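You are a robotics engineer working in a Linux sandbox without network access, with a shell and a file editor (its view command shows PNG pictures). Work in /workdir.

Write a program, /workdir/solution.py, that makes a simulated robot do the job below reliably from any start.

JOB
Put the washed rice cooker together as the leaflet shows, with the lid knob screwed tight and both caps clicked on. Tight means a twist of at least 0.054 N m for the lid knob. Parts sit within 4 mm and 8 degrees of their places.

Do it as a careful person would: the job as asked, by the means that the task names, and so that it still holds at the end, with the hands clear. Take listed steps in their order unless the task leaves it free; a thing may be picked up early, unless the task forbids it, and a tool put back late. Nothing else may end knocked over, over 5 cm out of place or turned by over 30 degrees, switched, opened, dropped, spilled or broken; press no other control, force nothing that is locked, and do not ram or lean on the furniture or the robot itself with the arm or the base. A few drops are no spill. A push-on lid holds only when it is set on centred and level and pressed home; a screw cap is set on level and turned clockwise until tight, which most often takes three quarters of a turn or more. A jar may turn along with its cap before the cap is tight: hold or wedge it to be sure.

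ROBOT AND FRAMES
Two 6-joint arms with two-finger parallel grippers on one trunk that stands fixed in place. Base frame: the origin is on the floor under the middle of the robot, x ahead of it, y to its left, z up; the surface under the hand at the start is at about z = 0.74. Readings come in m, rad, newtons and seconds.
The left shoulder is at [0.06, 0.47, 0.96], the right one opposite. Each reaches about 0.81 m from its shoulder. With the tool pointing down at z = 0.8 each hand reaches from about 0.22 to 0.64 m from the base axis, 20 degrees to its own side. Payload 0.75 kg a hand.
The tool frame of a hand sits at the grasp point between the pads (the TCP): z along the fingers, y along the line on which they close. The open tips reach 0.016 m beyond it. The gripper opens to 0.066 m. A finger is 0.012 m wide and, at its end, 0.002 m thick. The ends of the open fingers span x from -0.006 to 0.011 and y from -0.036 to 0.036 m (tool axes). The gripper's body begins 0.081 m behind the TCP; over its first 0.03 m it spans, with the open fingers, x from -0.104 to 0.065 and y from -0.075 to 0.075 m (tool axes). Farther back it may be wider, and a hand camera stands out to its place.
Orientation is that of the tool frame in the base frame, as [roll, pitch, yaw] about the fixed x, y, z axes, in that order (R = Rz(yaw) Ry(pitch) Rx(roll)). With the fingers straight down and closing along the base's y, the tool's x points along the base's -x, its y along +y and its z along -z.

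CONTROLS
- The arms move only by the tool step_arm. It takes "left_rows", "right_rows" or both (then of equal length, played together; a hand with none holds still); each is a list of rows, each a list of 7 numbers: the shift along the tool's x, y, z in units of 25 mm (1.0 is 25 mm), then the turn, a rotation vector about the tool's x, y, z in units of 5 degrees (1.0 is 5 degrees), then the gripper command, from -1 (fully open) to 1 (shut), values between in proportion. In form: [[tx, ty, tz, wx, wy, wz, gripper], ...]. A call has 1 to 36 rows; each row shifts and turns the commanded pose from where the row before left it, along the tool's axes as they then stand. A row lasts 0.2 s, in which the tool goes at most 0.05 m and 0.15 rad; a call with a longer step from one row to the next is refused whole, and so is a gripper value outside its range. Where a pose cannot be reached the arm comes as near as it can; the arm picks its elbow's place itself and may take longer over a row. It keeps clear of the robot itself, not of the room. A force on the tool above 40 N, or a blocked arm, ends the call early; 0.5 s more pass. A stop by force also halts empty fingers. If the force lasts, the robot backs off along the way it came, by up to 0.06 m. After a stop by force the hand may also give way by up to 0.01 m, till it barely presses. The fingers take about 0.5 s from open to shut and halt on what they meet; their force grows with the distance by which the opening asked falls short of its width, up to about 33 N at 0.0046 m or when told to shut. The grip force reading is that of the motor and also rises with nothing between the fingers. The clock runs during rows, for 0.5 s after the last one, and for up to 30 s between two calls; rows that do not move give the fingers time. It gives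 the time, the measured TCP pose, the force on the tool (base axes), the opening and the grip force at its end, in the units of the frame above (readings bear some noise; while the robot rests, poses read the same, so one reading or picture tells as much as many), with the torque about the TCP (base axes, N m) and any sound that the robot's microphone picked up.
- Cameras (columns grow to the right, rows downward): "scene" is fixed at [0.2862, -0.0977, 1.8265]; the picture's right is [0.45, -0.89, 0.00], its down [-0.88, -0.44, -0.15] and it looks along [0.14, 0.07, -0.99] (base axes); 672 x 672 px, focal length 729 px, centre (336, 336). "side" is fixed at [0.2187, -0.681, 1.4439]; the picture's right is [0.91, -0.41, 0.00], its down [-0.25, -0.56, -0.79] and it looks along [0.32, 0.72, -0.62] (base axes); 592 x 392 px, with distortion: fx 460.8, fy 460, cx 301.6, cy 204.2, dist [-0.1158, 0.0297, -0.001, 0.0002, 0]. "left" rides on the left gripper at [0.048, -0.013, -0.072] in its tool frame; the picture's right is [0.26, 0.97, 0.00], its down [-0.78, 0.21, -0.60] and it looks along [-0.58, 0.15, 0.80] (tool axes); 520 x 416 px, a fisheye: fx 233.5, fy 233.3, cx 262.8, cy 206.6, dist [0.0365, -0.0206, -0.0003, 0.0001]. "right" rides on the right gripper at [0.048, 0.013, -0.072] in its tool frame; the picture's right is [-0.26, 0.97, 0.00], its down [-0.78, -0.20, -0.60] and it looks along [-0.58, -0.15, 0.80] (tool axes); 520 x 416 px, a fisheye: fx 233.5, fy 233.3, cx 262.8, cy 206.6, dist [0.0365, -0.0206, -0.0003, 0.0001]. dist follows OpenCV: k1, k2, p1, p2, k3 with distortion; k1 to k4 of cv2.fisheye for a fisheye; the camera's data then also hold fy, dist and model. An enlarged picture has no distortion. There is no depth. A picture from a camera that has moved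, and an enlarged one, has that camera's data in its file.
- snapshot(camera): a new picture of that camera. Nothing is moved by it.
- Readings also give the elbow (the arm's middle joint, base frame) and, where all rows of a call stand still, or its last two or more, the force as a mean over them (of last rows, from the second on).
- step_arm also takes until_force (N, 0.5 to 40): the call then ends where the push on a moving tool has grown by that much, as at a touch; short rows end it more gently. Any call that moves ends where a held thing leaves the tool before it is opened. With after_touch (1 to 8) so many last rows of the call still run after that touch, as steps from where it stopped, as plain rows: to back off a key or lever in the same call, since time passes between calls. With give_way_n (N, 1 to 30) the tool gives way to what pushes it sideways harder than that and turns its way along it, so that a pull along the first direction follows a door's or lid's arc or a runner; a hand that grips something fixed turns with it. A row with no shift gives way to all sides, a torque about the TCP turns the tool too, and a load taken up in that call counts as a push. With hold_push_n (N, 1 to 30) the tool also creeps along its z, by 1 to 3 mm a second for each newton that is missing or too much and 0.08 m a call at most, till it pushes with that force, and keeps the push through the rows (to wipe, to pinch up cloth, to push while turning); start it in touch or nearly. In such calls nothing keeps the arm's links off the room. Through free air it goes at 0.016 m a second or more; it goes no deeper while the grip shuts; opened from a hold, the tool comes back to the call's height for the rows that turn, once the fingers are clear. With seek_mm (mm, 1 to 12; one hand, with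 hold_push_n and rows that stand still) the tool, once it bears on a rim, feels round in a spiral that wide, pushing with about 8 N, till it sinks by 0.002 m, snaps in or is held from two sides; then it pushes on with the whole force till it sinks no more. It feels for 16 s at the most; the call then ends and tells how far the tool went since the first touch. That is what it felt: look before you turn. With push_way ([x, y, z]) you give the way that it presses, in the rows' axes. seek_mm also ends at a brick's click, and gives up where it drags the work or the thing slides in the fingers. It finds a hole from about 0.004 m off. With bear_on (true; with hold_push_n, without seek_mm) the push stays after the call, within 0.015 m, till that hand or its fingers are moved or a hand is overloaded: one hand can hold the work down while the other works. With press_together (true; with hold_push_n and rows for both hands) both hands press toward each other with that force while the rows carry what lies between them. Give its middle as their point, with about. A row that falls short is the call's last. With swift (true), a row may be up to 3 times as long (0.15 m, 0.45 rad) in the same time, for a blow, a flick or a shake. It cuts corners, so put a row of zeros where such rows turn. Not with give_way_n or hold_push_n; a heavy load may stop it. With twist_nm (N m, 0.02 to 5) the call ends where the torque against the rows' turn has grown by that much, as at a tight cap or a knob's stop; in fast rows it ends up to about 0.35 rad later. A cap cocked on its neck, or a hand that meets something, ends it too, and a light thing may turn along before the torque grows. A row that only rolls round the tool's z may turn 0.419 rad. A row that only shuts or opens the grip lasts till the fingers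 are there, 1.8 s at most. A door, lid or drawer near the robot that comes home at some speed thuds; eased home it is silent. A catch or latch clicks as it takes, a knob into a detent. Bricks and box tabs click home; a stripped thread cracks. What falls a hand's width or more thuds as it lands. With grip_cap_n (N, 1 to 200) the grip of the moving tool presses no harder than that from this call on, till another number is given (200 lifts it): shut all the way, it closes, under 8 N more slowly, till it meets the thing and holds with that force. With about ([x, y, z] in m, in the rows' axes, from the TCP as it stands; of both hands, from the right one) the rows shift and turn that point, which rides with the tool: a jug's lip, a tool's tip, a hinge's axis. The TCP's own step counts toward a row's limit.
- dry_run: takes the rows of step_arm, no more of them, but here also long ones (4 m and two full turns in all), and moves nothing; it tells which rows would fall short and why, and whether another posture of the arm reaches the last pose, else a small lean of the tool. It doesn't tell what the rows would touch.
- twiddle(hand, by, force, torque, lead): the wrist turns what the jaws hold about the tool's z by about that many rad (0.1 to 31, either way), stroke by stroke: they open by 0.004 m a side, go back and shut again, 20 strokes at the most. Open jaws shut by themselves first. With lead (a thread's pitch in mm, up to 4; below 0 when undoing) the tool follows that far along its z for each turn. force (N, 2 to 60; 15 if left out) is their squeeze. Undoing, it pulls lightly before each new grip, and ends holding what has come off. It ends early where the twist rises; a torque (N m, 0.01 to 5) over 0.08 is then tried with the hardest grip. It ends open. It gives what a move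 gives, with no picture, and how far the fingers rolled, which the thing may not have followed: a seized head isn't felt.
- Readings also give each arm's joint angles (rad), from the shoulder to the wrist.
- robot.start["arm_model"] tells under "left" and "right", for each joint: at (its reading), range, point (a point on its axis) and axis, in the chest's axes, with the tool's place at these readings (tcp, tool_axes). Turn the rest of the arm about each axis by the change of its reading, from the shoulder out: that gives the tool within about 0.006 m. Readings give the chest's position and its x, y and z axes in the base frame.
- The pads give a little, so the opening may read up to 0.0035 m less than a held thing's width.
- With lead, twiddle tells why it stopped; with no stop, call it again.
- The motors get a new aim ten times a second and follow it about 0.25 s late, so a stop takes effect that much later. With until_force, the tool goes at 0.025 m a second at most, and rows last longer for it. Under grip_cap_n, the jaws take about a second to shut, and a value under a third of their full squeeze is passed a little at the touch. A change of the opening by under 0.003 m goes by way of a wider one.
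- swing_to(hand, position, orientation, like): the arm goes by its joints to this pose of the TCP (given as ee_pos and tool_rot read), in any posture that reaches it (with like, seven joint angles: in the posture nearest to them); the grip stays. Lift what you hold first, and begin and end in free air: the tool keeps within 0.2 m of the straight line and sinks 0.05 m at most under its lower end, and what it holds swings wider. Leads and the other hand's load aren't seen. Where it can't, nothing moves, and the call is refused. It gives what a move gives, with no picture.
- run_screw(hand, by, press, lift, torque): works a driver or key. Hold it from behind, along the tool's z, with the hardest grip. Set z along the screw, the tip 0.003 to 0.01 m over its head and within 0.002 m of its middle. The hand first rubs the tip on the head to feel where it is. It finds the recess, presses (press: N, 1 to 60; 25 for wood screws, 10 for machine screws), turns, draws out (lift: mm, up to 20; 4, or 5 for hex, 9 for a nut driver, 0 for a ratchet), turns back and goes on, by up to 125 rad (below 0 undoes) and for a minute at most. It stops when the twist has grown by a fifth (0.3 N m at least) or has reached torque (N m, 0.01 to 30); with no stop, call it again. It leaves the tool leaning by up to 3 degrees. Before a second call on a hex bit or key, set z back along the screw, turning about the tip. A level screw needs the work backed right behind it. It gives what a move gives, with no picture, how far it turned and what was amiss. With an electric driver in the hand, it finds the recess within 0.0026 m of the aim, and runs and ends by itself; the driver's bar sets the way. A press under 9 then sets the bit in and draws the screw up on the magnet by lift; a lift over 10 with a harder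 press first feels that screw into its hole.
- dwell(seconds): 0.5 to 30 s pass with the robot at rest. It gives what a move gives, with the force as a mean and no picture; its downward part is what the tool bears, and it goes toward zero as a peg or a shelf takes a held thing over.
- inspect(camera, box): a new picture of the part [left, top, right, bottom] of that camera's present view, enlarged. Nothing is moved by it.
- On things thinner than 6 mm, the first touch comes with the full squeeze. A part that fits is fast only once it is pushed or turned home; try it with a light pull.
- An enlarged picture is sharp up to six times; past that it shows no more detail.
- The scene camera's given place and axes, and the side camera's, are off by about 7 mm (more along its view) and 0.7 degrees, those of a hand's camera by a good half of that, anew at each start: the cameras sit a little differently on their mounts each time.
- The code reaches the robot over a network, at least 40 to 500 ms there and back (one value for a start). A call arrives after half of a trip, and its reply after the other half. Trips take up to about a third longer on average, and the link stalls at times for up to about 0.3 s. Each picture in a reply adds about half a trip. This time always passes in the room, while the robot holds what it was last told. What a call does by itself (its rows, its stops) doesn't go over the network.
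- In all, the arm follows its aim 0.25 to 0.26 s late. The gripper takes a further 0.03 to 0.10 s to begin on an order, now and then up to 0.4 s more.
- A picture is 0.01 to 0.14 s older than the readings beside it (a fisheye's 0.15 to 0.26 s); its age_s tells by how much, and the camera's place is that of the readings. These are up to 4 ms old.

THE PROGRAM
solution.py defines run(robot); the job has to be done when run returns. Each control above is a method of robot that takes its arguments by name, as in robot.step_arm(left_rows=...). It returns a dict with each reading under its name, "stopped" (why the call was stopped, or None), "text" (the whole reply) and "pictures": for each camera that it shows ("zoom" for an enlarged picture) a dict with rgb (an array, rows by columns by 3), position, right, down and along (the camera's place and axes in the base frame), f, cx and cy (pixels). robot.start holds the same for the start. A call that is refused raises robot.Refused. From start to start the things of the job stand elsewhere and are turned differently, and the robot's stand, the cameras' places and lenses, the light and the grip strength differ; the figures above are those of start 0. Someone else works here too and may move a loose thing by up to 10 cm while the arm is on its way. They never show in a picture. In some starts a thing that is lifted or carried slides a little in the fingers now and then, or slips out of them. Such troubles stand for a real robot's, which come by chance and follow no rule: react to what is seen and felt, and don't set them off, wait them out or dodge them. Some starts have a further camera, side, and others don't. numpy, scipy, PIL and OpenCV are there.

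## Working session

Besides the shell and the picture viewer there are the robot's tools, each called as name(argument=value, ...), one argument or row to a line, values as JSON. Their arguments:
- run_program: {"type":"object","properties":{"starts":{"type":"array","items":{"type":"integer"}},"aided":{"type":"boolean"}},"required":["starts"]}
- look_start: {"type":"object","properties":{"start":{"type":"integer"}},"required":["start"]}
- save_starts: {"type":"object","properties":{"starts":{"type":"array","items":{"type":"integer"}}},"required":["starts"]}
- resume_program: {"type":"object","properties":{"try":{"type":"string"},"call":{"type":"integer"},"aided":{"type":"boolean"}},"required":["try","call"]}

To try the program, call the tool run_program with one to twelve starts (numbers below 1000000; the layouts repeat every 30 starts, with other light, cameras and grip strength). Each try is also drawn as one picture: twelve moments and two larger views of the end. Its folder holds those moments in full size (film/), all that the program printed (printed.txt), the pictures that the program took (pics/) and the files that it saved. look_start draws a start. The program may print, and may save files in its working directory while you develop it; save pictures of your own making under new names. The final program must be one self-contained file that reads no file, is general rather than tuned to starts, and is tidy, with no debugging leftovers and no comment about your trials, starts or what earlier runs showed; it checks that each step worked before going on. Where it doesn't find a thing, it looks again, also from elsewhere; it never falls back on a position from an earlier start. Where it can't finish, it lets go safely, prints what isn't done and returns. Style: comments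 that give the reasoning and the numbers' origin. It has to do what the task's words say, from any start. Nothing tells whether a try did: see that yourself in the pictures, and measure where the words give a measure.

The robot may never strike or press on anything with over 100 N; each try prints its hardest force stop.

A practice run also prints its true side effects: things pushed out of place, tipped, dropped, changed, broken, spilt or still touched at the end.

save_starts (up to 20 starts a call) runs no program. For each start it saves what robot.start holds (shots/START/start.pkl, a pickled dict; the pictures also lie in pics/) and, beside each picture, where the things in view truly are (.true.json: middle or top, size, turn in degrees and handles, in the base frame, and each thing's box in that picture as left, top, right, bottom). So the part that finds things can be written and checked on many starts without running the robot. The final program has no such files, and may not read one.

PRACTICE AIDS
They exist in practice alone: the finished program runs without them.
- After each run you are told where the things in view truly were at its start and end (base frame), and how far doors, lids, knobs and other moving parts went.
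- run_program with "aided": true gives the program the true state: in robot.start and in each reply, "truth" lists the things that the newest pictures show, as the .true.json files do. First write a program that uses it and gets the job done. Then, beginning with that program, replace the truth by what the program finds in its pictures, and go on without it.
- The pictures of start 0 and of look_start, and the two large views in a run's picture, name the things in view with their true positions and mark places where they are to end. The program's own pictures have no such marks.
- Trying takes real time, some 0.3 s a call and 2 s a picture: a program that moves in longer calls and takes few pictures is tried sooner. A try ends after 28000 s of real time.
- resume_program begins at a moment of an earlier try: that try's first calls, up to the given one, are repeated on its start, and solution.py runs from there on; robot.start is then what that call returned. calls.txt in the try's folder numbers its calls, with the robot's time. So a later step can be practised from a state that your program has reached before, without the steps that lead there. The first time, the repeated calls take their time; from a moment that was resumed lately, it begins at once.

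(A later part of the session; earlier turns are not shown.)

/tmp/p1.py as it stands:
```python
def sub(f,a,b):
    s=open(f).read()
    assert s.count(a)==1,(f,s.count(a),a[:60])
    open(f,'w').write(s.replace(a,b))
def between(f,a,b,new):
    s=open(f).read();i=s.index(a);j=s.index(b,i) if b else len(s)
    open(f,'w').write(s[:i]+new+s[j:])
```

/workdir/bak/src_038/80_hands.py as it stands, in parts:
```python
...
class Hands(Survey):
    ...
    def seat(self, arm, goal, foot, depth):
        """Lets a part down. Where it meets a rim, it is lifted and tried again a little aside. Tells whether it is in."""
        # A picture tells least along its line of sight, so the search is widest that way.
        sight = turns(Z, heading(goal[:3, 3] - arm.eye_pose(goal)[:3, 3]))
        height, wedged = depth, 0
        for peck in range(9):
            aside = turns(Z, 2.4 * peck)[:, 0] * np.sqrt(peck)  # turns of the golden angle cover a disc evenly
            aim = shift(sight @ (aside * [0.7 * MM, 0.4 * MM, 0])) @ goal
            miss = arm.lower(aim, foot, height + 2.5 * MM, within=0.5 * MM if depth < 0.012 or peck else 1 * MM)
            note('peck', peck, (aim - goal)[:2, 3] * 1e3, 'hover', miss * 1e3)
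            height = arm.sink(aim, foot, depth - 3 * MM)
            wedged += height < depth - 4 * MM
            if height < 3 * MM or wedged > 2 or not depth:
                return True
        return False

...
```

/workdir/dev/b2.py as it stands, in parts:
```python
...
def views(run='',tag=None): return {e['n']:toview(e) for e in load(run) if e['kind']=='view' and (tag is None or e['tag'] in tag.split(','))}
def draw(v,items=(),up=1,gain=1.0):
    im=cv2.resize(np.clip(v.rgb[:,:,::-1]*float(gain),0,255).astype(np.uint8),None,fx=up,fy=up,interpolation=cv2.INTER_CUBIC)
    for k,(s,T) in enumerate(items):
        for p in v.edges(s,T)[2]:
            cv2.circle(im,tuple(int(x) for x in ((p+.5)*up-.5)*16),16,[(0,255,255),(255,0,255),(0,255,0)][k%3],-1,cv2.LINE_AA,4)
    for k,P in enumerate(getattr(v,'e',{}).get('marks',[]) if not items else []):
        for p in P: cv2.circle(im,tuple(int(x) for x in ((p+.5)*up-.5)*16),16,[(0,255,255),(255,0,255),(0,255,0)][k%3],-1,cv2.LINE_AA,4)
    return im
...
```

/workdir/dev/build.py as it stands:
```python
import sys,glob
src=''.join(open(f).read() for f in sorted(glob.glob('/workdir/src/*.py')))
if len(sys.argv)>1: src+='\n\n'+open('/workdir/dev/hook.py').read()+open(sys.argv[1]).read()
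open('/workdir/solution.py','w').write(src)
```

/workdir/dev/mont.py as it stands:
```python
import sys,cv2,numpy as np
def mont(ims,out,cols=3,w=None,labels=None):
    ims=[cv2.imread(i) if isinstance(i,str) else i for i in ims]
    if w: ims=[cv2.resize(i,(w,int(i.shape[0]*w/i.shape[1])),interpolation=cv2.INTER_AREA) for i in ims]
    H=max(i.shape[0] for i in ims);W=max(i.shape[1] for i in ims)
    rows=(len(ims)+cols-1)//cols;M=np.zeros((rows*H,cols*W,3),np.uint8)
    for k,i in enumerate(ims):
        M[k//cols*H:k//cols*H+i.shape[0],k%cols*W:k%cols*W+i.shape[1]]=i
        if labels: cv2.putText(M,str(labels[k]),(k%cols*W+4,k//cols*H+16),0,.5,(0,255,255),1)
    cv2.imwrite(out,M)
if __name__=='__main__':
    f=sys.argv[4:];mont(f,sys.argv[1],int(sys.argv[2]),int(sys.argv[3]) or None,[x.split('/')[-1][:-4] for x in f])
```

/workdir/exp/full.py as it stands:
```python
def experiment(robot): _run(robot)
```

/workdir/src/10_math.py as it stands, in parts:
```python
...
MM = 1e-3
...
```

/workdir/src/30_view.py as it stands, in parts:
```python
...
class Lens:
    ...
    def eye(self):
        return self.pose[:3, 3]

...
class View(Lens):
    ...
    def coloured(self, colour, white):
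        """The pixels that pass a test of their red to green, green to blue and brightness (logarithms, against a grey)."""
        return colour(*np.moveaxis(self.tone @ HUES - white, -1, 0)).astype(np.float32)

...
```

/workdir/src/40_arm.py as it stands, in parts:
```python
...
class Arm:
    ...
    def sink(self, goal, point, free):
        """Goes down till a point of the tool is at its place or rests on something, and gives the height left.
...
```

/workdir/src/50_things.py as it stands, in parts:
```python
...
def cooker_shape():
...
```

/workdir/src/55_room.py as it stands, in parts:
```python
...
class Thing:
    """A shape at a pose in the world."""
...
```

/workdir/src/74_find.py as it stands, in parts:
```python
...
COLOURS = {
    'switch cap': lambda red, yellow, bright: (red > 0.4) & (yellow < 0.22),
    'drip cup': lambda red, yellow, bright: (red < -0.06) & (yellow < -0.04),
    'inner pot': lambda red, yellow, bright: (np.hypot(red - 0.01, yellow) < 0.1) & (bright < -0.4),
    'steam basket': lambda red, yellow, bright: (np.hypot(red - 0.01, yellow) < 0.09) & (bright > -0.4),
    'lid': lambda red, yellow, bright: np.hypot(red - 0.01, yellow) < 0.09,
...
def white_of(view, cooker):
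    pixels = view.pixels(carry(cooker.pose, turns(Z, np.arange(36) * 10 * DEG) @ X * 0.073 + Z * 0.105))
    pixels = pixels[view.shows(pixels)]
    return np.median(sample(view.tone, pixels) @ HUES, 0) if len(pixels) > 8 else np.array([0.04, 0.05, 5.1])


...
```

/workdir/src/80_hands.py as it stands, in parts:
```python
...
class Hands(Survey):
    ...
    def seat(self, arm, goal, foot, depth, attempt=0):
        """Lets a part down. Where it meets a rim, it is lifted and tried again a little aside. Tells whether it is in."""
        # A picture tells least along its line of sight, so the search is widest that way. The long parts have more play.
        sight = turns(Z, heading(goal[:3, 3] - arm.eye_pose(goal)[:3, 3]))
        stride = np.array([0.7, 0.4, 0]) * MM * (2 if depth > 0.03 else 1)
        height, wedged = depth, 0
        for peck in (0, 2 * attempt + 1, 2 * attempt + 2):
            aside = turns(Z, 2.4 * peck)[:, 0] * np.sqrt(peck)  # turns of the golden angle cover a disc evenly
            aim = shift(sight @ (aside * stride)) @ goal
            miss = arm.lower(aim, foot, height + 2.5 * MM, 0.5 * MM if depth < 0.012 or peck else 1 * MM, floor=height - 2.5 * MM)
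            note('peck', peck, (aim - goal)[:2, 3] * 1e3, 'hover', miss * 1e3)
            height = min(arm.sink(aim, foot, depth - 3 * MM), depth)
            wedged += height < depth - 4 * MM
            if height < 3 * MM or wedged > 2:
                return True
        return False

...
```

```bash
cd /workdir; cat > /tmp/e2.py <<'E'
exec(open('/tmp/p1.py').read())
H='src/80_hands.py'
sub(H,"height = min(arm.sink(aim, foot, depth - 3 * MM), depth)","height = arm.sink(aim, foot, depth - 3 * MM)")
sub(H,"floor=height - 2.5 * MM)","floor=min(height, depth) - 2.5 * MM)")
sub(H,"if height < 3 * MM or wedged > 2:","if height < 3 * MM or wedged > 2 or not depth:")
E
python3 /tmp/e2.py; ulimit -v 3000000; timeout 550 python3 dev/sim.py 2>&1 | sed -e 's/|swi/|S/;s/|cup/|C/;s/|pot/|P/;s/|bas/|B/;s/|lid/|L/' | cut -c1-330
```

```text
[('switch cap', (576, 2)), ('drip cup', (436, 2)), ('inner pot', (26, 24)), ('steam basket', (32, 24)), ('lid', (518, 1)), ('lid knob', (96, 24)), ('vent cap', (96, 24)), ('paddle holder', (222, 1)), ('paddle', (450, 2))]
0 |cap Lw26:22@161>67@0(7) |C Lw40:0@0>0@0(0) |P Lw7:12@-105>12@-75(1) |B Lw16:22@-90>22@-45(1) |L Rw5:34@-15>45@74(3) Lw5:30@-90>30@0(1) |kno Lw32:15@6>75@14(4) |cap Rw19:22@116>22@59(1) Lw19:30@-15>30@0(3) |hol Rw56:22@-168>22@90(3) |pad Rw9:30@180>30@0(2) 3s
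1 |cap Lw26:20@55>30@0(1) |C Lw40:15@-79>15@-90(1) |P Lw7:12@-60>12@-45(1) |B Lw16:30@-107>30@-45(2) |L Rw5:52@54>52@44(4) |kno Rw32:38@-114>52@29(3) |cap NONE |hol Rw56:37@-94>37@90(5) |pad Rw9:37@180>37@0(3) 2s
2 |cap Lw26:15@24>15@0(1) |C Lw40:15@-124>15@-90(2) |P Lw7:12@-60>12@-45(1) |B Lw16:30@-90>30@-45(2) |L Rw5:52@84>52@29(4) |kno Lw32:37@-72>37@-45(3) |cap NONE |hol Rw56:37@87>37@90(4) |pad Rw9:37@180>37@0(3) 2s
3 |cap Lw26:45@-29>45@0(6) |C Lw40:0@0>0@0(0) |P Lw7:12@-120>12@-90(1) |B Lw16:15@29>15@-45(0) |L Rw5:47@66>52@44(4) |kno Lw32:15@-96>15@-45(0) |cap Lw19:22@-25>22@0(1) |hol Rw56:37@-36>37@90(3) |pad Rw9:45@180>45@0(3) 1s
4 |cap Rw26:15@71>15@0(1) |C Lw40:15@-84>15@-90(0) |P Lw7:12@14>12@-45(1) |B Lw16:30@-105>30@-45(2) |L Rw5:30@44>30@45(1) |kno Rw32:30@-21>30@45(2) |cap Lw19:52@-92>52@-90(7) |hol Rw56:15@74>15@90(1) |pad Rw9:22@0>22@0(1) 1s
5 |cap Lw26:15@1>15@0(1) |C Lw40:37@-106>37@-90(5) |P Lw7:12@14>12@-45(1) |B Lw16:30@-112>30@-45(2) |L Rw5:15@8>15@119(1) Lw5:30@-135>30@-45(1) |kno Rw32:7@152>30@45(1) |cap Rw19:0@0>0@0(0) Lw19:52@-15>52@-90(7) |hol Rw56:15@-99>15@90(2) |pad Rw9:22@0>22@0(1) 3s
6 |cap Lw26:30@-18>30@0(5) |C Lw40:0@0>0@0(0) |P Lw7:12@-120>12@-90(1) |B Lw16:15@-91>15@-45(1) |L Rw5:22@90>22@59(1) Lw5:15@0>15@-75(0) |kno Lw32:15@-54>15@-45(0) |cap Lw19:22@-97>22@0(1) |hol Rw56:37@-64>37@90(4) |pad Rw9:45@180>45@0(3) 1s
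7 |cap Lw26:15@-141>15@0(1) |C Lw40:15@-97>15@-90(1) |P Lw7:12@-60>12@-45(1) |B Lw16:30@-90>30@-45(2) |L Rw5:22@28>22@74(1) Lw5:30@-120>30@-29(1) |kno Lw32:25@-66>30@-45(1) |cap NONE |hol Rw56:37@12>37@90(4) |pad Rw9:37@180>37@0(3) 3s
8 |cap Rw26:37@-5>37@0(5) |C Rw40:7@128>7@45(0) Lw3:30@-45>30@0(4) |P Lw7:39@0>39@-59(4) |B Lw16:45@45>45@-45(4) |L Rw5:52@-9>52@59(5) |kno Lw32:52@5>52@-45(4) |cap NONE |hol Rw56:52@7>52@90(8) |pad Rw9:45@0>45@0(4) 2s
9 |cap Rw26:37@169>37@0(7) |C Lw40:15@-48>15@-90(1) |P Lw7:12@-59>12@-45(1) |B Lw16:30@-90>30@-45(2) |L Rw5:30@14>30@135(3) Lw5:37@-75>37@-15(2) |kno Lw32:30@2>30@-45(2) |cap NONE |hol Rw56:0@-117>0@-30(2) Lw56:37@-30>52@-120(5) Rw56:37@59>37@90(4) |pad Rw9:37@180>37@0(3) 4s
10 |cap Lw26:15@-105>15@0(1) |C Lw40:15@-66>15@-90(0) |P Lw7:12@14>12@-45(1) |B Lw16:30@-105>30@-45(2) |L Rw5:30@-3>30@29(1) |kno Rw32:30@-48>30@45(2) |cap Lw19:52@-110>52@-90(6) |hol Rw56:15@-115>15@90(1) |pad Rw9:22@0>22@0(1) 1s
11 |cap Lw26:15@36>15@0(3) |C Lw40:22@-6>22@-90(2) |P Lw7:12@-60>12@-45(1) |B Lw16:30@-90>30@-45(2) |L Rw5:7@71>7@-30(0) Lw5:37@-45>37@-60(2) |kno Rw32:52@-46>52@45(4) |cap Rw19:7@59>7@59(0) Lw19:60@-15>60@-90(9) |hol Rw20:13@-7>37@0(2) Rw56:37@90>37@90(4) |pad Rw9:37@180>37@0(3) 3s
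12 |cap Lw26:15@-76>15@0(1) |C Lw40:15@-74>15@-90(0) |P Lw7:12@14>12@-45(1) |B Lw16:30@-105>30@-45(2) |L Rw5:30@-36>30@45(1) |kno Lw32:16@-99>30@-45(1) |cap Lw19:52@-108>52@-90(7) |hol Rw56:15@78>15@90(1) |pad Rw9:22@0>22@0(1) 1s
13 |cap Rw26:37@-120>37@0(6) |C Lw40:15@9>15@-90(1) |P Lw7:12@-62>12@-45(1) |B Lw16:30@-90>30@-45(2) |L Rw5:44@50>52@29(4) |kno Lw32:37@-51>37@-45(3) |cap Lw19:0@0>0@0(0) Lw19:60@14>60@-90(9) |hol Rw20:0@0>0@0(1) Rw56:37@-14>37@90(4) |pad Rw9:37@180>37@0(3) 2s
14 |cap Rw26:37@29>37@0(9) |C Lw40:15@-89>15@-90(1) |P Lw7:12@-60>12@-45(1) |B Lw16:30@40>30@-45(2) |L Rw5:60@-9>60@75(7) Lw5:52@-90>52@14(4) |kno Lw32:8@-69>30@-45(1) |cap NONE |hol Rw20:0@0>0@0(1) Rw56:37@-14>37@90(4) |pad Rw9:37@180>37@0(3) 4s
15 |cap Lw26:15@-65>15@0(1) |C Lw40:22@-92>22@-90(1) |P Lw7:12@-60>12@-45(1) |B Lw16:30@-90>30@-45(2) |L Rw5:52@51>52@44(4) |kno Lw32:30@11>30@-45(2) |cap NONE |hol Rw20:7@83>7@29(1) Rw56:37@120>37@90(4) |pad Rw9:37@180>37@0(3) 2s
16 |cap Lw26:22@-27>15@0(1) |C Rw24:30@0>30@59(3) Lw40:15@-30>15@-90(1) |P Lw7:12@-60>12@-45(1) |B Lw16:30@39>30@-45(2) |L Rw5:52@59>52@59(4) |kno Lw32:30@-99>30@-45(2) |cap NONE |hol Rw20:7@24>7@75(1) Rw56:37@-14>37@90(4) |pad Rw9:37@180>37@0(3) 3s
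17 |cap Lw26:15@-94>15@0(1) |C Lw40:15@-106>15@-90(0) |P Lw7:12@9>12@-45(1) |B Lw16:30@-105>30@-45(2) |L Rw5:37@-10>37@75(2) |kno Rw32:30@83>30@45(2) |cap Rw19:52@163>52@90(9) |hol Rw56:15@85>15@90(1) |pad Rw9:22@0>22@0(1) 1s
18 |cap Lw26:22@156>67@0(7) |C Lw40:0@0>0@0(0) |P Lw7:12@-120>12@-90(1) |B Lw16:15@-79>15@-45(0) |L Rw5:30@31>30@119(2) Lw5:22@-75>22@15(1) |kno Lw32:21@-70>30@-45(1) |cap Lw19:22@-179>22@0(2) |hol Rw56:30@-162>30@90(5) |pad Rw9:45@180>45@0(3) 2s
19 |cap Lw26:30@-25>30@0(4) |C Lw3:22@-78>22@0(3) |P Lw7:32@-34>32@-19(3) |B Lw16:37@-105>37@-30(3) |L Rw5:60@44>60@44(7) |kno Lw32:45@-38>45@-29(3) |cap NONE |hol Rw56:7@-21>7@75(1) Rw20:60@-14>60@0(8) |pad Rw9:52@0>52@0(5) 1s
20 |cap Lw26:15@13>15@0(1) |C Lw40:15@-76>15@-90(1) |P Lw7:12@-60>12@-45(1) |B Lw16:30@-90>30@-45(2) |L Rw5:52@-22>52@44(4) |kno Rw32:52@-44>52@45(4) |cap NONE |hol Rw56:37@-154>37@90(4) |pad Rw9:37@180>37@0(3) 2s
21 |cap Lw26:22@-24>22@0(2) |C Lw40:30@-138>30@-90(2) |P Lw7:19@-22>19@-7(2) |B Lw16:30@-75>30@-30(2) |L Rw5:37@41>37@44(3) Lw5:37@29>37@-60(2) |kno Lw32:37@50>37@-30(2) |cap NONE |hol Lw20:60@-91>60@0(10) |pad Rw9:75@0>75@0(10) 2s
22 |cap Rw26:15@29>15@0(1) |C Lw3:45@-35>45@0(7) |P Lw7:12@14>12@-45(1) |B Lw16:30@19>30@-45(2) |L Rw5:30@66>30@45(1) |kno Rw32:30@128>30@45(2) |cap Rw19:0@0>0@0(1) Lw19:52@-29>52@-90(7) |hol Rw3:7@70>7@0(3) |pad Rw9:22@0>22@0(1) 2s
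23 |cap Rw26:30@150>30@0(3) |C Lw40:0@0>0@0(0) |P Lw7:12@-105>12@-75(1) |B Lw16:22@-90>22@-45(1) |L Rw5:22@50>22@-45(1) Rw5:37@105>37@45(3) |kno Lw32:37@-68>37@-45(2) |cap Lw19:30@-104>30@0(3) |hol Rw56:22@-15>22@90(2) |pad Rw9:30@180>30@0(2) 1s
24 |cap Lw26:15@-7>15@0(1) |C Lw40:15@-33>15@-90(1) |P Lw7:12@-59>12@-45(1) |B Lw16:30@-90>30@-45(2) |L Rw5:37@46>45@-30(4) Lw5:37@-45>37@-75(2) |kno Lw32:30@-46>30@-45(3) |cap NONE |hol Rw20:60@-85>60@0(9) |pad Rw9:37@180>37@0(3) 3s
25 |cap Lw26:15@1>15@0(1) |C Lw40:32@-45>22@-90(1) |P Lw7:12@-60>12@-45(1) |B Lw16:30@-103>30@-45(2) |L Rw5:52@-21>52@59(4) |kno Rw32:34@-113>52@45(4) |cap NONE |hol Rw20:0@0>0@0(1) Rw56:37@-14>37@90(4) |pad Rw9:37@180>37@0(3) 2s
26 |cap Rw15:22@-106>22@29(3) Lw26:15@-60>15@0(1) |C Lw40:15@-56>15@-90(1) |P Lw7:12@-60>12@-45(1) |B Lw16:30@-90>30@-45(2) |L Rw5:22@5>22@105(2) Rw5:52@-30>52@59(4) |kno Lw32:15@-104>30@-45(1) |cap Lw19:33@-143>67@-90(8) |hol Rw20:0@0>0@0(1) Rw56:37@120>37@90(4) |pad Rw9:37@180>37@0(3) 3s
27 |cap Rw15:7@-39>7@45(2) Lw26:15@-45>15@0(1) |C Lw3:30@-71>30@0(4) |P Lw7:12@-60>12@-45(1) |B Lw16:30@-103>30@-45(2) |L Rw5:52@69>52@59(4) |kno Lw32:30@-24>30@-45(1) |cap NONE |hol Rw56:37@-69>37@90(4) |pad Rw9:37@180>37@0(3) 3s
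28 |cap Rw26:37@72>37@0(6) |C Lw40:30@-45>22@-90(1) |P Lw7:12@-60>12@-45(1) |B Lw16:30@-90>30@-45(2) |L Rw5:52@-34>52@59(4) |kno Lw32:30@-3>30@-45(1) |cap Rw19:15@42>15@59(1) Lw19:60@-15>60@-90(9) |hol Rw56:7@-64>7@165(1) Rw56:37@-14>37@90(4) |pad Rw9:37@180>37@0(3) 2s
29 |cap Lw26:15@-60>15@0(1) |C Lw40:15@-27>15@-90(0) |P Lw7:12@14>12@-45(1) |B Lw16:30@30>30@-45(1) |L Rw5:37@-51>37@90(4) |kno Rw32:30@-52>30@45(2) |cap Rw19:52@-58>52@90(7) |hol Rw3:14@-5>7@0(3) |pad Rw9:22@0>22@0(1) 1s
```

```bash
cd /workdir; python3 dev/build.py exp/full.py && python3 -m py_compile solution.py
```

```text
(no output)
```

run_program(
  starts=[91,92,93,97,98,99,101,103],
  aided=true,
)

```text
start 91: the program ran to its end; ended at 1163 s after 645 calls; force stops 0; side effects: none; picture: runs/039_start91/film.png
truly, at the start (base frame, m): inner pot middle [0.586, 0.279, 0.789], turned -90.0 degrees; steam basket middle [0.367, 0.26, 0.768], turned 88.0 degrees; cooker lid middle [0.619, -0.143, 0.769], turned -80.0 degrees; drip cup middle [0.35, 0.136, 0.769], turned 101.0 degrees; paddle holder middle [0.499, -0.248, 0.771], turned 86.0 degrees; rice paddle middle [0.406, -0.222, 0.824], turned -90.0 degrees; lid knob middle [0.324, -0.206, 0.756], turned -74.0 degrees; vent cap middle [0.506, -0.089, 0.757], turned -121.0 degrees; switch cap middle [0.33, 0.081, 0.754], turned 55.0 degrees; walnut board middle [0.501, 0.054, 0.761], turned -90.0 degrees; rice cooker middle [0.551, 0.065, 0.802], turned -90.0 degrees; tamari flask middle [0.366, -0.355, 0.756], turned -87.0 degrees; mirin flask middle [0.441, -0.355, 0.756], turned -94.0 degrees; starch packet middle [0.521, -0.353, 0.758], turned -85.0 degrees
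truly, at the end (base frame, m): inner pot middle [0.567, 0.052, 0.834], turned -97.0 degrees; steam basket middle [0.565, 0.054, 0.867], turned 85.0 degrees; cooker lid middle [0.567, 0.054, 0.889], turned -89.0 degrees; drip cup middle [0.567, 0.156, 0.819], turned 89.0 degrees; paddle holder middle [0.565, -0.043, 0.821], turned -91.0 degrees; rice paddle middle [0.564, -0.051, 0.876], turned 89.0 degrees; lid knob middle [0.567, 0.054, 0.908], turned 93.0 degrees; vent cap middle [0.605, 0.055, 0.901], turned -29.0 degrees; switch cap middle [0.469, 0.055, 0.801], turned -92.0 degrees; tamari flask middle [0.366, -0.355, 0.756], turned -87.0 degrees; brown carton left bottom flap middle [0.386, -0.525, 0.748], turned to 0.0 degrees (shut 90.0, open 0.0); brown carton front bottom flap middle [0.382, -0.555, 0.742], turned to 0.0 degrees (shut 90.0, open 0.0); dinner tray middle [0.444, 0.534, 0.749], turned -90.0 degrees; mirin flask middle [0.441, -0.355, 0.756], turned -94.0 degrees; brown carton left wall middle [0.466, -0.525, 0.748], turned to 2.0 degrees (shut 90.0, open 0.0); brown carton middle [0.466, -0.555, 0.742], turned -90.0 degrees
truly, parts that move: brown carton left bottom flap turns from 90 (shut) to 0 (open) degrees: 0 at the start, 0 to 0 on the way, 0 at the end; brown carton front bottom flap turns from 90 (shut) to 0 (open) degrees: 0 at the start, 0 to 0 on the way, 0 at the end; brown carton left wall turns from 90 (shut) to 0 (open) degrees: 2 at the start, 2 to 2 on the way, 2 at the end
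The rice cooker is put together.

start 92: the program ran to its end; ended at 1253 s after 720 calls; force stops 1, the hardest at 40 N; side effects: none; picture: runs/039_start92/film.png
truly, at the start (base frame, m): inner pot middle [0.586, 0.279, 0.789], turned -90.0 degrees; steam basket middle [0.419, 0.279, 0.768], turned -90.0 degrees; cooker lid middle [0.542, -0.163, 0.769], turned -35.0 degrees; drip cup middle [0.413, -0.013, 0.769], turned -124.0 degrees; paddle holder middle [0.392, -0.063, 0.771], turned -93.0 degrees; rice paddle middle [0.406, -0.222, 0.824], turned -90.0 degrees; lid knob middle [0.324, -0.158, 0.757], turned 102.0 degrees; vent cap middle [0.414, -0.189, 0.757], turned -32.0 degrees; switch cap middle [0.356, 0.08, 0.757], turned 114.0 degrees; walnut board middle [0.501, 0.054, 0.761], turned -90.0 degrees; rice cooker middle [0.551, 0.065, 0.802], turned -90.0 degrees; tamari flask middle [0.366, -0.355, 0.756], turned -87.0 degrees; mirin flask middle [0.441, -0.355, 0.756], turned -94.0 degrees
truly, at the end (base frame, m): inner pot middle [0.569, 0.051, 0.834], turned -80.0 degrees; steam basket middle [0.567, 0.053, 0.867], turned -91.0 degrees; cooker lid middle [0.566, 0.052, 0.889], turned -88.0 degrees; drip cup middle [0.567, 0.153, 0.819], turned -90.0 degrees; paddle holder middle [0.568, -0.044, 0.821], turned -90.0 degrees; rice paddle middle [0.569, -0.051, 0.876], turned 90.0 degrees; lid knob middle [0.566, 0.052, 0.908], turned 168.0 degrees; vent cap middle [0.604, 0.053, 0.9], turned 151.0 degrees; switch cap middle [0.356, 0.08, 0.757], turned 114.0 degrees; tamari flask middle [0.366, -0.355, 0.756], turned -87.0 degrees; brown carton left bottom flap middle [0.386, -0.525, 0.748], turned to 0.0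 degrees (shut 90.0, open 0.0); brown carton front bottom flap middle [0.382, -0.555, 0.742], turned to 0.0 degrees (shut 90.0, open 0.0); dinner tray middle [0.446, 0.533, 0.749], turned -90.0 degrees; mirin flask middle [0.441, -0.355, 0.756], turned -94.0 degrees; brown carton left wall middle [0.466, -0.525, 0.748], turned to 2.0 degrees (shut 90.0, open 0.0); brown carton middle [0.466, -0.555, 0.742], turned -90.0 degrees
truly, parts that move: brown carton left bottom flap turns from 90 (shut) to 0 (open) degrees: 0 at the start, 0 to 0 on the way, 0 at the end; brown carton front bottom flap turns from 90 (shut) to 0 (open) degrees: 0 at the start, 0 to 0 on the way, 0 at the end; brown carton left wall turns from 90 (shut) to 0 (open) degrees: 2 at the start, 2 to 2 on the way, 2 at the end
switch cap: something is in the way.
switch cap: something is in the way.
switch cap: something is in the way.
switch cap: stopped in row 3 (left hand): the force on the tool passed its limit at 40 N (the readings are from after the stop); the commanded pose is now the measured one.
switch cap: something is in the way.
switch cap: something is in the way.
Not done: switch cap.

start 93: the program ran to its end; ended at 1180 s after 826 calls; force stops 0; side effects: none; picture: runs/039_start93/film.png
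truly, at the start (base frame, m): inner pot middle [0.536, 0.329, 0.789], turned -90.0 degrees; steam basket middle [0.369, 0.329, 0.768], turned -90.0 degrees; cooker lid middle [0.626, -0.132, 0.768], turned -76.0 degrees; drip cup middle [0.316, 0.218, 0.769], turned 30.0 degrees; paddle holder middle [0.316, -0.081, 0.771], turned 144.0 degrees; rice paddle middle [0.356, -0.172, 0.824], turned -90.0 degrees; lid knob middle [0.289, 0.129, 0.761], turned 174.0 degrees; vent cap middle [0.314, 0.028, 0.757], turned 35.0 degrees; switch cap middle [0.509, -0.08, 0.757], turned -120.0 degrees; rice cooker middle [0.501, 0.115, 0.802], turned -90.0 degrees; walnut board middle [0.451, 0.104, 0.761], turned -90.0 degrees; tamari flask middle [0.316, -0.305, 0.756], turned -87.0 degrees; mirin flask middle [0.391, -0.305, 0.756], turned -94.0 degrees; starch packet middle [0.471, -0.303, 0.758], turned -85.0 degrees; sesame tin middle [0.556, -0.26, 0.759], turned -82.0 degrees; green teacup middle [0.674, 0.239, 0.773], turned -90.0 degrees
truly, at the end (base frame, m): inner pot middle [0.513, 0.105, 0.834], turned -67.0 degrees; steam basket middle [0.511, 0.103, 0.867], turned -52.0 degrees; cooker lid middle [0.511, 0.102, 0.889], turned -97.0 degrees; drip cup middle [0.521, 0.203, 0.819], turned -95.0 degrees; paddle holder middle [0.501, 0.008, 0.821], turned -95.0 degrees; rice paddle middle [0.5, 0.001, 0.876], turned 86.0 degrees; lid knob middle [0.511, 0.102, 0.908], turned -133.0 degrees; vent cap middle [0.549, 0.098, 0.9], turned 132.0 degrees; switch cap middle [0.414, 0.113, 0.801], turned -96.0 degrees; brown carton left bottom flap middle [0.336, -0.475, 0.748], turned to 0.0 degrees (shut 90.0, open 0.0); brown carton front bottom flap middle [0.332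, -0.505, 0.742], turned to 0.0 degrees (shut 90.0, open 0.0); brown carton left wall middle [0.416, -0.475, 0.748], turned to 2.0 degrees (shut 90.0, open 0.0); tamari flask middle [0.316, -0.305, 0.756], turned -87.0 degrees; brown carton middle [0.416, -0.505, 0.742], turned -90.0 degrees; dinner tray middle [0.394, 0.584, 0.749], turned -90.0 degrees; mirin flask middle [0.391, -0.305, 0.756], turned -94.0 degrees
truly, parts that move: brown carton left bottom flap turns from 90 (shut) to 0 (open) degrees: 0 at the start, 0 to 0 on the way, 0 at the end; brown carton front bottom flap turns from 90 (shut) to 0 (open) degrees: 0 at the start, 0 to 0 on the way, 0 at the end; brown carton left wall turns from 90 (shut) to 0 (open) degrees: 2 at the start, 2 to 2 on the way, 2 at the end; brown carton left top flap turns from 90 (shut) to 0 (open) degrees: 0 at the start, 0 to 0 on the way, 0 at the end; brown carton front top flap turns from 90 (shut) to 0 (open) degrees: 0 at the start, 0 to 0 on the way, 0 at the end
switch cap: the switch cap would not go in.
The rice cooker is put together.

start 97: the program ran to its end; ended at 1538 s after 785 calls; force stops 0; side effects: none; picture: runs/039_start97/film.png
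truly, at the start (base frame, m): inner pot middle [0.586, 0.279, 0.789], turned -90.0 degrees; steam basket middle [0.419, 0.279, 0.768], turned -90.0 degrees; cooker lid middle [0.619, -0.172, 0.769], turned 134.0 degrees; drip cup middle [0.337, 0.144, 0.769], turned -97.0 degrees; paddle holder middle [0.484, -0.102, 0.771], turned -167.0 degrees; rice paddle middle [0.406, -0.222, 0.824], turned -90.0 degrees; lid knob middle [0.327, -0.082, 0.757], turned 173.0 degrees; vent cap middle [0.324, -0.239, 0.747], turned 110.0 degrees; switch cap middle [0.359, 0.049, 0.757], turned -51.0 degrees; tamari flask middle [0.366, -0.355, 0.756], turned -87.0 degrees; rice cooker middle [0.551, 0.065, 0.802], turned -90.0 degrees; walnut board middle [0.501, 0.054, 0.761], turned -90.0 degrees; mirin flask middle [0.441, -0.355, 0.756], turned -94.0 degrees; starch packet middle [0.521, -0.353, 0.758], turned -85.0 degrees
truly, at the end (base frame, m): inner pot middle [0.569, 0.054, 0.834], turned -91.0 degrees; steam basket middle [0.567, 0.055, 0.867], turned -67.0 degrees; cooker lid middle [0.568, 0.055, 0.889], turned -89.0 degrees; drip cup middle [0.567, 0.156, 0.819], turned -90.0 degrees; paddle holder middle [0.567, -0.043, 0.821], turned -90.0 degrees; rice paddle middle [0.567, -0.05, 0.876], turned -90.0 degrees; lid knob middle [0.568, 0.055, 0.908], turned -94.0 degrees; vent cap middle [0.606, 0.056, 0.9], turned -173.0 degrees; switch cap middle [0.469, 0.054, 0.801], turned 88.0 degrees; tamari flask middle [0.366, -0.355, 0.756], turned -87.0 degrees; brown carton left bottom flap middle [0.386, -0.525, 0.748], turned to 0.0 degrees (shut 90.0, open 0.0); brown carton front bottom flap middle [0.382, -0.555, 0.742], turned to 0.0 degrees (shut 90.0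, open 0.0); mirin flask middle [0.441, -0.355, 0.756], turned -94.0 degrees; dinner tray middle [0.444, 0.534, 0.749], turned -90.0 degrees; brown carton left wall middle [0.466, -0.525, 0.748], turned to 2.0 degrees (shut 90.0, open 0.0); brown carton middle [0.466, -0.555, 0.742], turned -90.0 degrees
truly, parts that move: brown carton left bottom flap turns from 90 (shut) to 0 (open) degrees: 0 at the start, 0 to 0 on the way, 0 at the end; brown carton front bottom flap turns from 90 (shut) to 0 (open) degrees: 0 at the start, 0 to 0 on the way, 0 at the end; brown carton left wall turns from 90 (shut) to 0 (open) degrees: 2 at the start, 2 to 2 on the way, 2 at the end
inner pot: the inner pot is not where it should be.
vent cap: the vent cap is not where it should be.
vent cap: the vent cap is not where it should be.
vent cap: the fingers do not hold it.
The rice cooker is put together.

start 98: the program ran to its end; ended at 2508 s after 1441 calls; force stops 1, the hardest at 40 N; side effects: none; picture: runs/039_start98/film.png
truly, at the start (base frame, m): inner pot middle [0.636, 0.229, 0.789], turned -90.0 degrees; steam basket middle [0.469, 0.229, 0.768], turned -90.0 degrees; cooker lid middle [0.671, -0.208, 0.769], turned -159.0 degrees; drip cup middle [0.416, -0.067, 0.769], turned -52.0 degrees; paddle holder middle [0.493, -0.196, 0.771], turned -172.0 degrees; rice paddle middle [0.456, -0.272, 0.824], turned -90.0 degrees; lid knob middle [0.367, 0.076, 0.751], turned 141.0 degrees; vent cap middle [0.458, 0.031, 0.757], turned 0.0 degrees; switch cap middle [0.545, -0.136, 0.757], turned -95.0 degrees; tamari flask middle [0.416, -0.405, 0.756], turned -87.0 degrees; mirin flask middle [0.491, -0.405, 0.756], turned -94.0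 degrees; walnut board middle [0.551, 0.004, 0.761], turned -90.0 degrees; rice cooker middle [0.601, 0.015, 0.802], turned -90.0 degrees; starch packet middle [0.571, -0.403, 0.758], turned -85.0 degrees; sesame tin middle [0.656, -0.36, 0.759], turned -82.0 degrees
truly, at the end (base frame, m): inner pot middle [0.622, 0.003, 0.834], turned -95.0 degrees; steam basket middle [0.62, 0.004, 0.867], turned -89.0 degrees; cooker lid middle [0.621, 0.005, 0.889], turned -87.0 degrees; drip cup middle [0.619, 0.104, 0.819], turned -90.0 degrees; paddle holder middle [0.62, -0.093, 0.821], turned -91.0 degrees; rice paddle middle [0.622, -0.102, 0.876], turned -91.0 degrees; lid knob middle [0.621, 0.005, 0.908], turned 86.0 degrees; vent cap middle [0.658, 0.007, 0.9], turned -115.0 degrees; switch cap middle [0.532, 0.011, 0.802], turned -89.0 degrees; tamari flask middle [0.416, -0.405, 0.756], turned -87.0 degrees; brown carton left bottom flap middle [0.436, -0.575, 0.748], turned to 0.0 degrees (shut 90.0, open 0.0); mirin flask middle [0.491, -0.405, 0.756], turned -94.0 degrees; dinner tray middle [0.494, 0.484, 0.749], turned -90.0 degrees; brown carton front bottom flap middle [0.432, -0.605, 0.742], turned to 0.0 degrees (shut 90.0, open 0.0); brown carton left wall middle [0.516, -0.575, 0.748], turned to 2.0 degrees (shut 90.0, open 0.0); starch packet middle [0.571, -0.403, 0.758], turned -85.0 degrees
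truly, parts that move: brown carton left bottom flap turns from 90 (shut) to 0 (open) degrees: 0 at the start, 0 to 0 on the way, 0 at the end; brown carton front bottom flap turns from 90 (shut) to 0 (open) degrees: 0 at the start, 0 to 0 on the way, 0 at the end; brown carton left wall turns from 90 (shut) to 0 (open) degrees: 2 at the start, 2 to 2 on the way, 2 at the end; brown carton left top flap turns from 90 (shut) to 0 (open) degrees: 0 at the start, 0 to 0 on the way, 0 at the end
switch cap: something is in the way.
switch cap: the switch cap has turned too far in the fingers.
switch cap: no way to take the switch cap to its place.
switch cap: no way to take the switch cap to its place.
switch cap: no way to take the switch cap to its place.
switch cap: no way to take the switch cap to its place.
switch cap: no way to take the switch cap to its place.
steam basket: the steam basket has turned too far in the fingers.
steam basket: the steam basket has turned too far in the fingers.
lid knob: the knob would not come tight with the lid in place.
Not done: switch cap.

start 99: the program ran to its end; ended at 1441 s after 885 calls; force stops 0; side effects: none; picture: runs/039_start99/film.png
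truly, at the start (base frame, m): inner pot middle [0.597, 0.29, 0.789], turned -179.0 degrees; steam basket middle [0.419, 0.279, 0.768], turned -90.0 degrees; cooker lid middle [0.662, -0.161, 0.769], turned 89.0 degrees; drip cup middle [0.338, 0.049, 0.769], turned -48.0 degrees; paddle holder middle [0.521, -0.291, 0.754], turned 63.0 degrees; rice paddle middle [0.406, -0.222, 0.824], turned -90.0 degrees; lid knob middle [0.381, 0.13, 0.761], turned 33.0 degrees; vent cap middle [0.31, 0.172, 0.747], turned 177.0 degrees; switch cap middle [0.462, -0.203, 0.757], turned 79.0 degrees; tamari flask middle [0.366, -0.355, 0.756], turned -87.0 degrees; mirin flask middle [0.441, -0.355, 0.756], turned -94.0 degrees; starch packet middle [0.521, -0.353, 0.758], turned -85.0 degrees; walnut board middle [0.501, 0.054, 0.761], turned -90.0 degrees; sesame tin middle [0.606, -0.31, 0.759], turned -82.0 degrees; rice cooker middle [0.551, 0.065, 0.802], turned -90.0 degrees; ginger tin middle [0.611, -0.39, 0.76], turned -102.0 degrees
truly, at the end (base frame, m): inner pot middle [0.569, 0.053, 0.834], turned 166.0 degrees; steam basket middle [0.567, 0.053, 0.867], turned 155.0 degrees; cooker lid middle [0.566, 0.053, 0.889], turned -88.0 degrees; drip cup middle [0.567, 0.154, 0.819], turned -90.0 degrees; paddle holder middle [0.566, -0.043, 0.821], turned -90.0 degrees; rice paddle middle [0.567, -0.049, 0.876], turned 90.0 degrees; lid knob middle [0.566, 0.053, 0.908], turned 80.0 degrees; vent cap middle [0.604, 0.054, 0.9], turned 151.0 degrees; switch cap middle [0.469, 0.054, 0.803], turned -89.0 degrees; tamari flask middle [0.366, -0.355, 0.756], turned -87.0 degrees; brown carton left bottom flap middle [0.386, -0.525, 0.748], turned to 0.0 degrees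 (shut 90.0, open 0.0); brown carton front bottom flap middle [0.382, -0.555, 0.742], turned to 0.0 degrees (shut 90.0, open 0.0); dinner tray middle [0.444, 0.534, 0.749], turned -90.0 degrees; mirin flask middle [0.441, -0.355, 0.756], turned -94.0 degrees; brown carton left wall middle [0.466, -0.525, 0.748], turned to 2.0 degrees (shut 90.0, open 0.0); brown carton middle [0.466, -0.555, 0.742], turned -90.0 degrees
truly, parts that move: brown carton left bottom flap turns from 90 (shut) to 0 (open) degrees: 0 at the start, 0 to 0 on the way, 0 at the end; brown carton front bottom flap turns from 90 (shut) to 0 (open) degrees: 0 at the start, 0 to 0 on the way, 0 at the end; brown carton left wall turns from 90 (shut) to 0 (open) degrees: 2 at the start, 2 to 2 on the way, 2 at the end; brown carton left top flap turns from 90 (shut) to 0 (open) degrees: 0 at the start, 0 to 0 on the way, 0 at the end; brown carton front top flap turns from 90 (shut) to 0 (open) degrees: 0 at the start, 0 to 0 on the way, 0 at the end
paddle holder: the paddle holder is not where it should be.
The rice cooker is put together.

start 101: the program ran to its end; ended at 2852 s after 2030 calls; force stops 0; side effects: none; picture: runs/039_start101/film.png
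truly, at the start (base frame, m): inner pot middle [0.586, 0.279, 0.789], turned -90.0 degrees; steam basket middle [0.419, 0.279, 0.768], turned -90.0 degrees; cooker lid middle [0.539, -0.171, 0.769], turned 26.0 degrees; drip cup middle [0.419, -0.032, 0.769], turned -7.0 degrees; paddle holder middle [0.369, -0.281, 0.764], turned 93.0 degrees; rice paddle middle [0.406, -0.222, 0.824], turned -90.0 degrees; lid knob middle [0.361, -0.181, 0.761], turned 59.0 degrees; vent cap middle [0.306, -0.108, 0.747], turned 150.0 degrees; switch cap middle [0.319, 0.058, 0.747], turned 126.0 degrees; tamari flask middle [0.366, -0.355, 0.756], turned -87.0 degrees; walnut board middle [0.501, 0.054, 0.761], turned -90.0 degrees; rice cooker middle [0.551, 0.065, 0.802], turned -90.0 degrees; mirin flask middle [0.441, -0.355, 0.756], turned -94.0 degrees; starch packet middle [0.521, -0.353, 0.758], turned -85.0 degrees; sesame tin middle [0.606, -0.31, 0.759], turned -82.0 degrees; ginger tin middle [0.611, -0.39, 0.76], turned -102.0 degrees
truly, at the end (base frame, m): inner pot middle [0.567, 0.055, 0.834], turned 167.0 degrees; steam basket middle [0.567, 0.054, 0.867], turned -99.0 degrees; cooker lid middle [0.566, 0.054, 0.889], turned -89.0 degrees; drip cup middle [0.565, 0.155, 0.819], turned -90.0 degrees; paddle holder middle [0.568, -0.042, 0.821], turned -89.0 degrees; rice paddle middle [0.401, -0.206, 0.786], turned -90.0 degrees; lid knob middle [0.566, 0.054, 0.908], turned 165.0 degrees; vent cap middle [0.604, 0.055, 0.9], turned 75.0 degrees; switch cap middle [0.469, 0.053, 0.803], turned -89.0 degrees; tamari flask middle [0.366, -0.356, 0.756], turned -87.0 degrees; brown carton left bottom flap middle [0.386, -0.525, 0.748], turned to 0.0 degrees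 (shut 90.0, open 0.0); brown carton front bottom flap middle [0.382, -0.555, 0.742], turned to 0.0 degrees (shut 90.0, open 0.0); dinner tray middle [0.444, 0.534, 0.749], turned -90.0 degrees; mirin flask middle [0.441, -0.355, 0.756], turned -94.0 degrees; brown carton left wall middle [0.466, -0.525, 0.748], turned to 2.0 degrees (shut 90.0, open 0.0); brown carton middle [0.466, -0.555, 0.742], turned -90.0 degrees
truly, parts that move: brown carton left bottom flap turns from 90 (shut) to 0 (open) degrees: 0 at the start, 0 to 0 on the way, 0 at the end; brown carton front bottom flap turns from 90 (shut) to 0 (open) degrees: 0 at the start, 0 to 0 on the way, 0 at the end; brown carton left wall turns from 90 (shut) to 0 (open) degrees: 2 at the start, 2 to 2 on the way, 2 at the end
paddle: the paddle would not go in.
paddle: the paddle would not go in.
paddle: the paddle would not go in.
paddle: the paddle would not go in.
paddle: the paddle would not go in.
Not done: paddle.

start 103: the program ran to its end; ended at 1561 s after 854 calls; force stops 0; side effects: none; picture: runs/039_start103/film.png
truly, at the start (base frame, m): inner pot middle [0.571, 0.265, 0.789], turned -2.0 degrees; steam basket middle [0.419, 0.279, 0.768], turned -90.0 degrees; cooker lid middle [0.669, -0.147, 0.769], turned -77.0 degrees; drip cup middle [0.314, 0.215, 0.759], turned 10.0 degrees; paddle holder middle [0.352, -0.069, 0.771], turned 82.0 degrees; rice paddle middle [0.406, -0.222, 0.824], turned -90.0 degrees; lid knob middle [0.314, -0.14, 0.751], turned -6.0 degrees; vent cap middle [0.319, 0.019, 0.747], turned 54.0 degrees; switch cap middle [0.399, -0.188, 0.757], turned -30.0 degrees; rice cooker middle [0.551, 0.065, 0.802], turned -90.0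 degrees; walnut board middle [0.501, 0.054, 0.761], turned -90.0 degrees; tamari flask middle [0.366, -0.355, 0.756], turned -87.0 degrees; mirin flask middle [0.441, -0.355, 0.756], turned -94.0 degrees; starch packet middle [0.521, -0.353, 0.758], turned -85.0 degrees; sesame tin middle [0.606, -0.31, 0.759], turned -82.0 degrees
truly, at the end (base frame, m): inner pot middle [0.57, 0.05, 0.834], turned 27.0 degrees; steam basket middle [0.569, 0.05, 0.867], turned -63.0 degrees; cooker lid middle [0.568, 0.052, 0.889], turned -90.0 degrees; drip cup middle [0.568, 0.152, 0.819], turned 90.0 degrees; paddle holder middle [0.569, -0.045, 0.821], turned -88.0 degrees; rice paddle middle [0.571, -0.052, 0.876], turned -92.0 degrees; lid knob middle [0.568, 0.052, 0.908], turned -20.0 degrees; vent cap middle [0.606, 0.052, 0.9], turned -63.0 degrees; switch cap middle [0.4, -0.188, 0.757], turned -30.0 degrees; tamari flask middle [0.366, -0.355, 0.756], turned -87.0 degrees; brown carton left bottom flap middle [0.386, -0.525, 0.748], turned to 0.0 degrees (shut 90.0, open 0.0); brown carton front bottom flap middle [0.382, -0.555, 0.742], turned to 0.0 degrees (shut 90.0, open 0.0); dinner tray middle [0.444, 0.534, 0.749], turned -90.0 degrees; mirin flask middle [0.441, -0.355, 0.756], turned -94.0 degrees; brown carton left wall middle [0.466, -0.525, 0.748], turned to 2.0 degrees (shut 90.0, open 0.0); brown carton middle [0.466, -0.555, 0.742], turned -90.0 degrees
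truly, parts that move: brown carton left bottom flap turns from 90 (shut) to 0 (open) degrees: 0 at the start, 0 to 0 on the way, 0 at the end; brown carton front bottom flap turns from 90 (shut) to 0 (open) degrees: 0 at the start, 0 to 0 on the way, 0 at the end; brown carton left wall turns from 90 (shut) to 0 (open) degrees: 2 at the start, 2 to 2 on the way, 2 at the end
switch cap: something is in the way.
switch cap: something is in the way.
switch cap: something is in the way.
switch cap: something is in the way.
switch cap: something is in the way.
lid: the lid has turned too far in the fingers.
lid: something is in the way.
paddle holder: the fingers do not hold it.
paddle holder: something is in the way.
Not done: switch cap.
```

```bash
cd /workdir; cat > dev/n.sh <<'E'
#!/bin/bash
# n.sh RUN a b [width] [keep sink]
f=$(ls -d /workdir/runs/$1* | tail -1)/notes.txt
if [ -z "$5" ]; then grep -v '   sink' $f; else cat $f; fi | awk -F'[][ ]' -v a=$2 -v b=$3 '$2>=a && $2<=b' | grep -v SAVED | sed -e 's/ \+/ /g;s/ [0-9]*s\]/]/' | cut -c1-${4:-150}
E
chmod +x dev/n.sh; dev/n.sh 039_start92 55 160
```

```text
[56] search paddle holder [-172. -122. 25.2] 0.59
[58] search drip cup [126. 362. 22.8] 0.08
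[59] search drip cup [ 54. 402. 22.8] 0.0
[60] search drip cup [146. 396. 22.8] 0.0
[61] search drip cup [-142. -80. 22.8] 0.4
[63] search lid knob [-244. -212. 13.2] 0.68
[63] hole lid knob [ 0.4 -0. -0.9] sight 0.88 dark 0.00
[65] search switch cap [-32. 346. 8.8] 0.25
[66] search switch cap [-214. 348. 8.8] 0.23
[67] search switch cap [-76. 346. 8.8] 0.29
[68] search switch cap [-130. 346. 8.8] 0.2
[69] search switch cap [-104. 346. 8.8] 0.24
[69] hole switch cap [ 0. -0. -1.] sight 0.94 dark -0.01
[69] hole switch cap [ 0. 1. -0.] sight 0.30 dark 0.03
[71] hole switch cap [-0. -1. 0.] sight 0.50 dark 0.00
[74] search vent cap [-152. -242. 8.4] 0.61
[74] hole vent cap [-0. 0. -1.] sight 0.97 dark -0.00
[75] cooker 0.57 [ 0. -0. -0. -0. 0. 0.1]
[76] check switch cap 0.36 [ 0. 0.2 -0. -2.9 -0.1 1.2]
[76] ===== switch cap Lw26:15@-89>15@0
[78] look switch cap 0.3 168 [-0.9 -2.1 0. -0.4 2.6 4.8]
[83] TROUBLE something is in the way
[87] cooker 0.58 [ 0. -0. -0. -0. 0. 0.1]
[89] search switch cap [-32. 346. 8.8] 0.32
[89] hole switch cap [ 0. -0. -1.] sight 0.94 dark 0.00
[89] hole switch cap [-0. 1. -0.] sight 0.30 dark 0.02
[91] hole switch cap [ 0. -1. 0.] sight 0.50 dark -0.23
[91] ===== switch cap Lw26:15@-89>15@0
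[93] look switch cap 0.29 167 [ 4.6 -7.2 0. -0.2 0.5 -1.3]
[97] TROUBLE something is in the way
[101] cooker 0.57 [ 0. -0. -0. -0. 0. 0.1]
[103] search switch cap [-32. 346. 8.8] 0.33
[103] hole switch cap [ 0. -0. -1.] sight 0.94 dark 0.00
[103] hole switch cap [-0. 1. -0.] sight 0.30 dark 0.01
[105] hole switch cap [ 0. -1. 0.] sight 0.49 dark -0.21
[105] ===== switch cap Lw26:15@-89>15@0
[107] look switch cap 0.53 143 [ 4.7 -4.7 0.1 2.9 -0.8 -0.9]
[111] TROUBLE something is in the way
[115] cooker 0.57 [ 0. -0. -0. -0. 0. 0.1]
[117] search switch cap [-30. 346. 8.8] 0.32
[118] search switch cap [-212. 346. 8.8] 0.35
[118] hole switch cap [ 0. -0. -1.] sight 0.95 dark 0.01
[118] hole switch cap [-0. 1. -0.] sight 0.31 dark 0.00
[120] hole switch cap [ 0. -1. 0.] sight 0.50 dark -0.00
[120] ===== switch cap Lw26:14@89>15@0
[122] look switch cap 0.33 149 [-0.4 0.5 -0.1 -0.5 -1.2 1.8]
[125] >> stopped in row 3 (left hand): the force on the tool passed its limit at 40 N (the readings are from after the stop); the commanded pose is no
[125] TROUBLE stopped in row 3 (left hand): the force on the tool passed its limit at 40 N (the readings are from after the stop); the commanded pose 
[129] cooker 0.58 [ 0. -0. -0. -0. 0. 0.1]
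[131] search switch cap [-32. 346. 8.8] 0.32
[131] hole switch cap [-0. -0. -1.] sight 0.94 dark -0.00
[131] hole switch cap [-0. 1. -0.] sight 0.30 dark 0.01
[133] hole switch cap [ 0. -1. 0.] sight 0.50 dark -0.22
[133] ===== switch cap Lw26:30@-89>30@0
[135] look switch cap 0.36 135 [-0.7 -0.1 -0.1 -0.4 -0.2 -1.5]
[140] TROUBLE something is in the way
[144] cooker 0.57 [ 0. -0. -0. -0. 0. 0.1]
[146] search switch cap [-30. 346. 8.8] 0.31
[147] search switch cap [-210. 346. 8.8] 0.37
[147] hole switch cap [ 0. -0. -1.] sight 0.95 dark 0.00
[149] hole switch cap [ 1. -0. 0.] sight 0.55 dark 0.37
[149] ===== switch cap Lw26:44@-179>45@0
[151] look switch cap 0.32 152 [-6.2 -5.5 0.1 -0.5 -0.2 11.3]
[155] TROUBLE something is in the way
[158] FIT switch cap False set()
[158] truth switch cap switch ca [356. 80. 757.] y114.0 t0; rice cook [551. 65. 802.] y-90.0 t0;
[159] cooker 0.58 [ 0. -0. -0. -0. 0. 0.1]
[160] check drip cup 0.55 [ 0. 0.1 -0. -0.4 -0. 8.2]
[160] ===== drip cup Lw40:14@-124>15@-89
```

```bash
cd /workdir; dev/n.sh 039_start103 55 90 | grep -i 'switch'; ulimit -v 3000000; cat > dev/t_col.py <<'E'
exec(open('/workdir/dev/b2.py').read())
ims=[];T=[]
for a in sys.argv[2:]:
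    run,n=a.split(':');v=views(run)[int(n)]
    ck=Thing('cooker',cooker_shape(),np.eye(4));w=white_of(v,ck);print(run,'white',w*100)
    m=v.coloured(COLOURS[sys.argv[1]],w)
    im=draw(v,gain=1.0);ims.append(im.copy());im[m>0]=(255,255,0);ims.append(im);T+=[a,'mask']
mont(ims,'/workdir/v/a.png',2,672,T)
E
python3 dev/t_col.py 'switch cap' 039_start92:88 039_start103:64 || true
```

```text
[66] search switch cap [-166. -244. 8.8] 0.74
[66] hole switch cap [-0. -0. -1.] sight 0.93 dark 0.00
[66] hole switch cap [-0.5 -0.9 0. ] sight 0.25 dark 0.05
[68] hole switch cap [ 0.5 0.9 -0. ] sight 0.62 dark 0.22
[73] check switch cap 0.58 [ 0. 0.2 0. -1.2 -0. -1.1]
[73] ===== switch cap Rw26:30@-120>60@0
[75] look switch cap 0.71 100 [-1.3 -1.9 -0.3 0.7 -2.1 0.2]
[90] search switch cap [-166. -244. 8.8] 0.73
[90] hole switch cap [-0. -0. -1.] sight 0.93 dark 0.00
[90] hole switch cap [-0.5 -0.9 0. ] sight 0.25 dark 0.05
039_start92 white [ -1.3   4.6 542.5]
039_start103 white [  4.   5. 510.]
```

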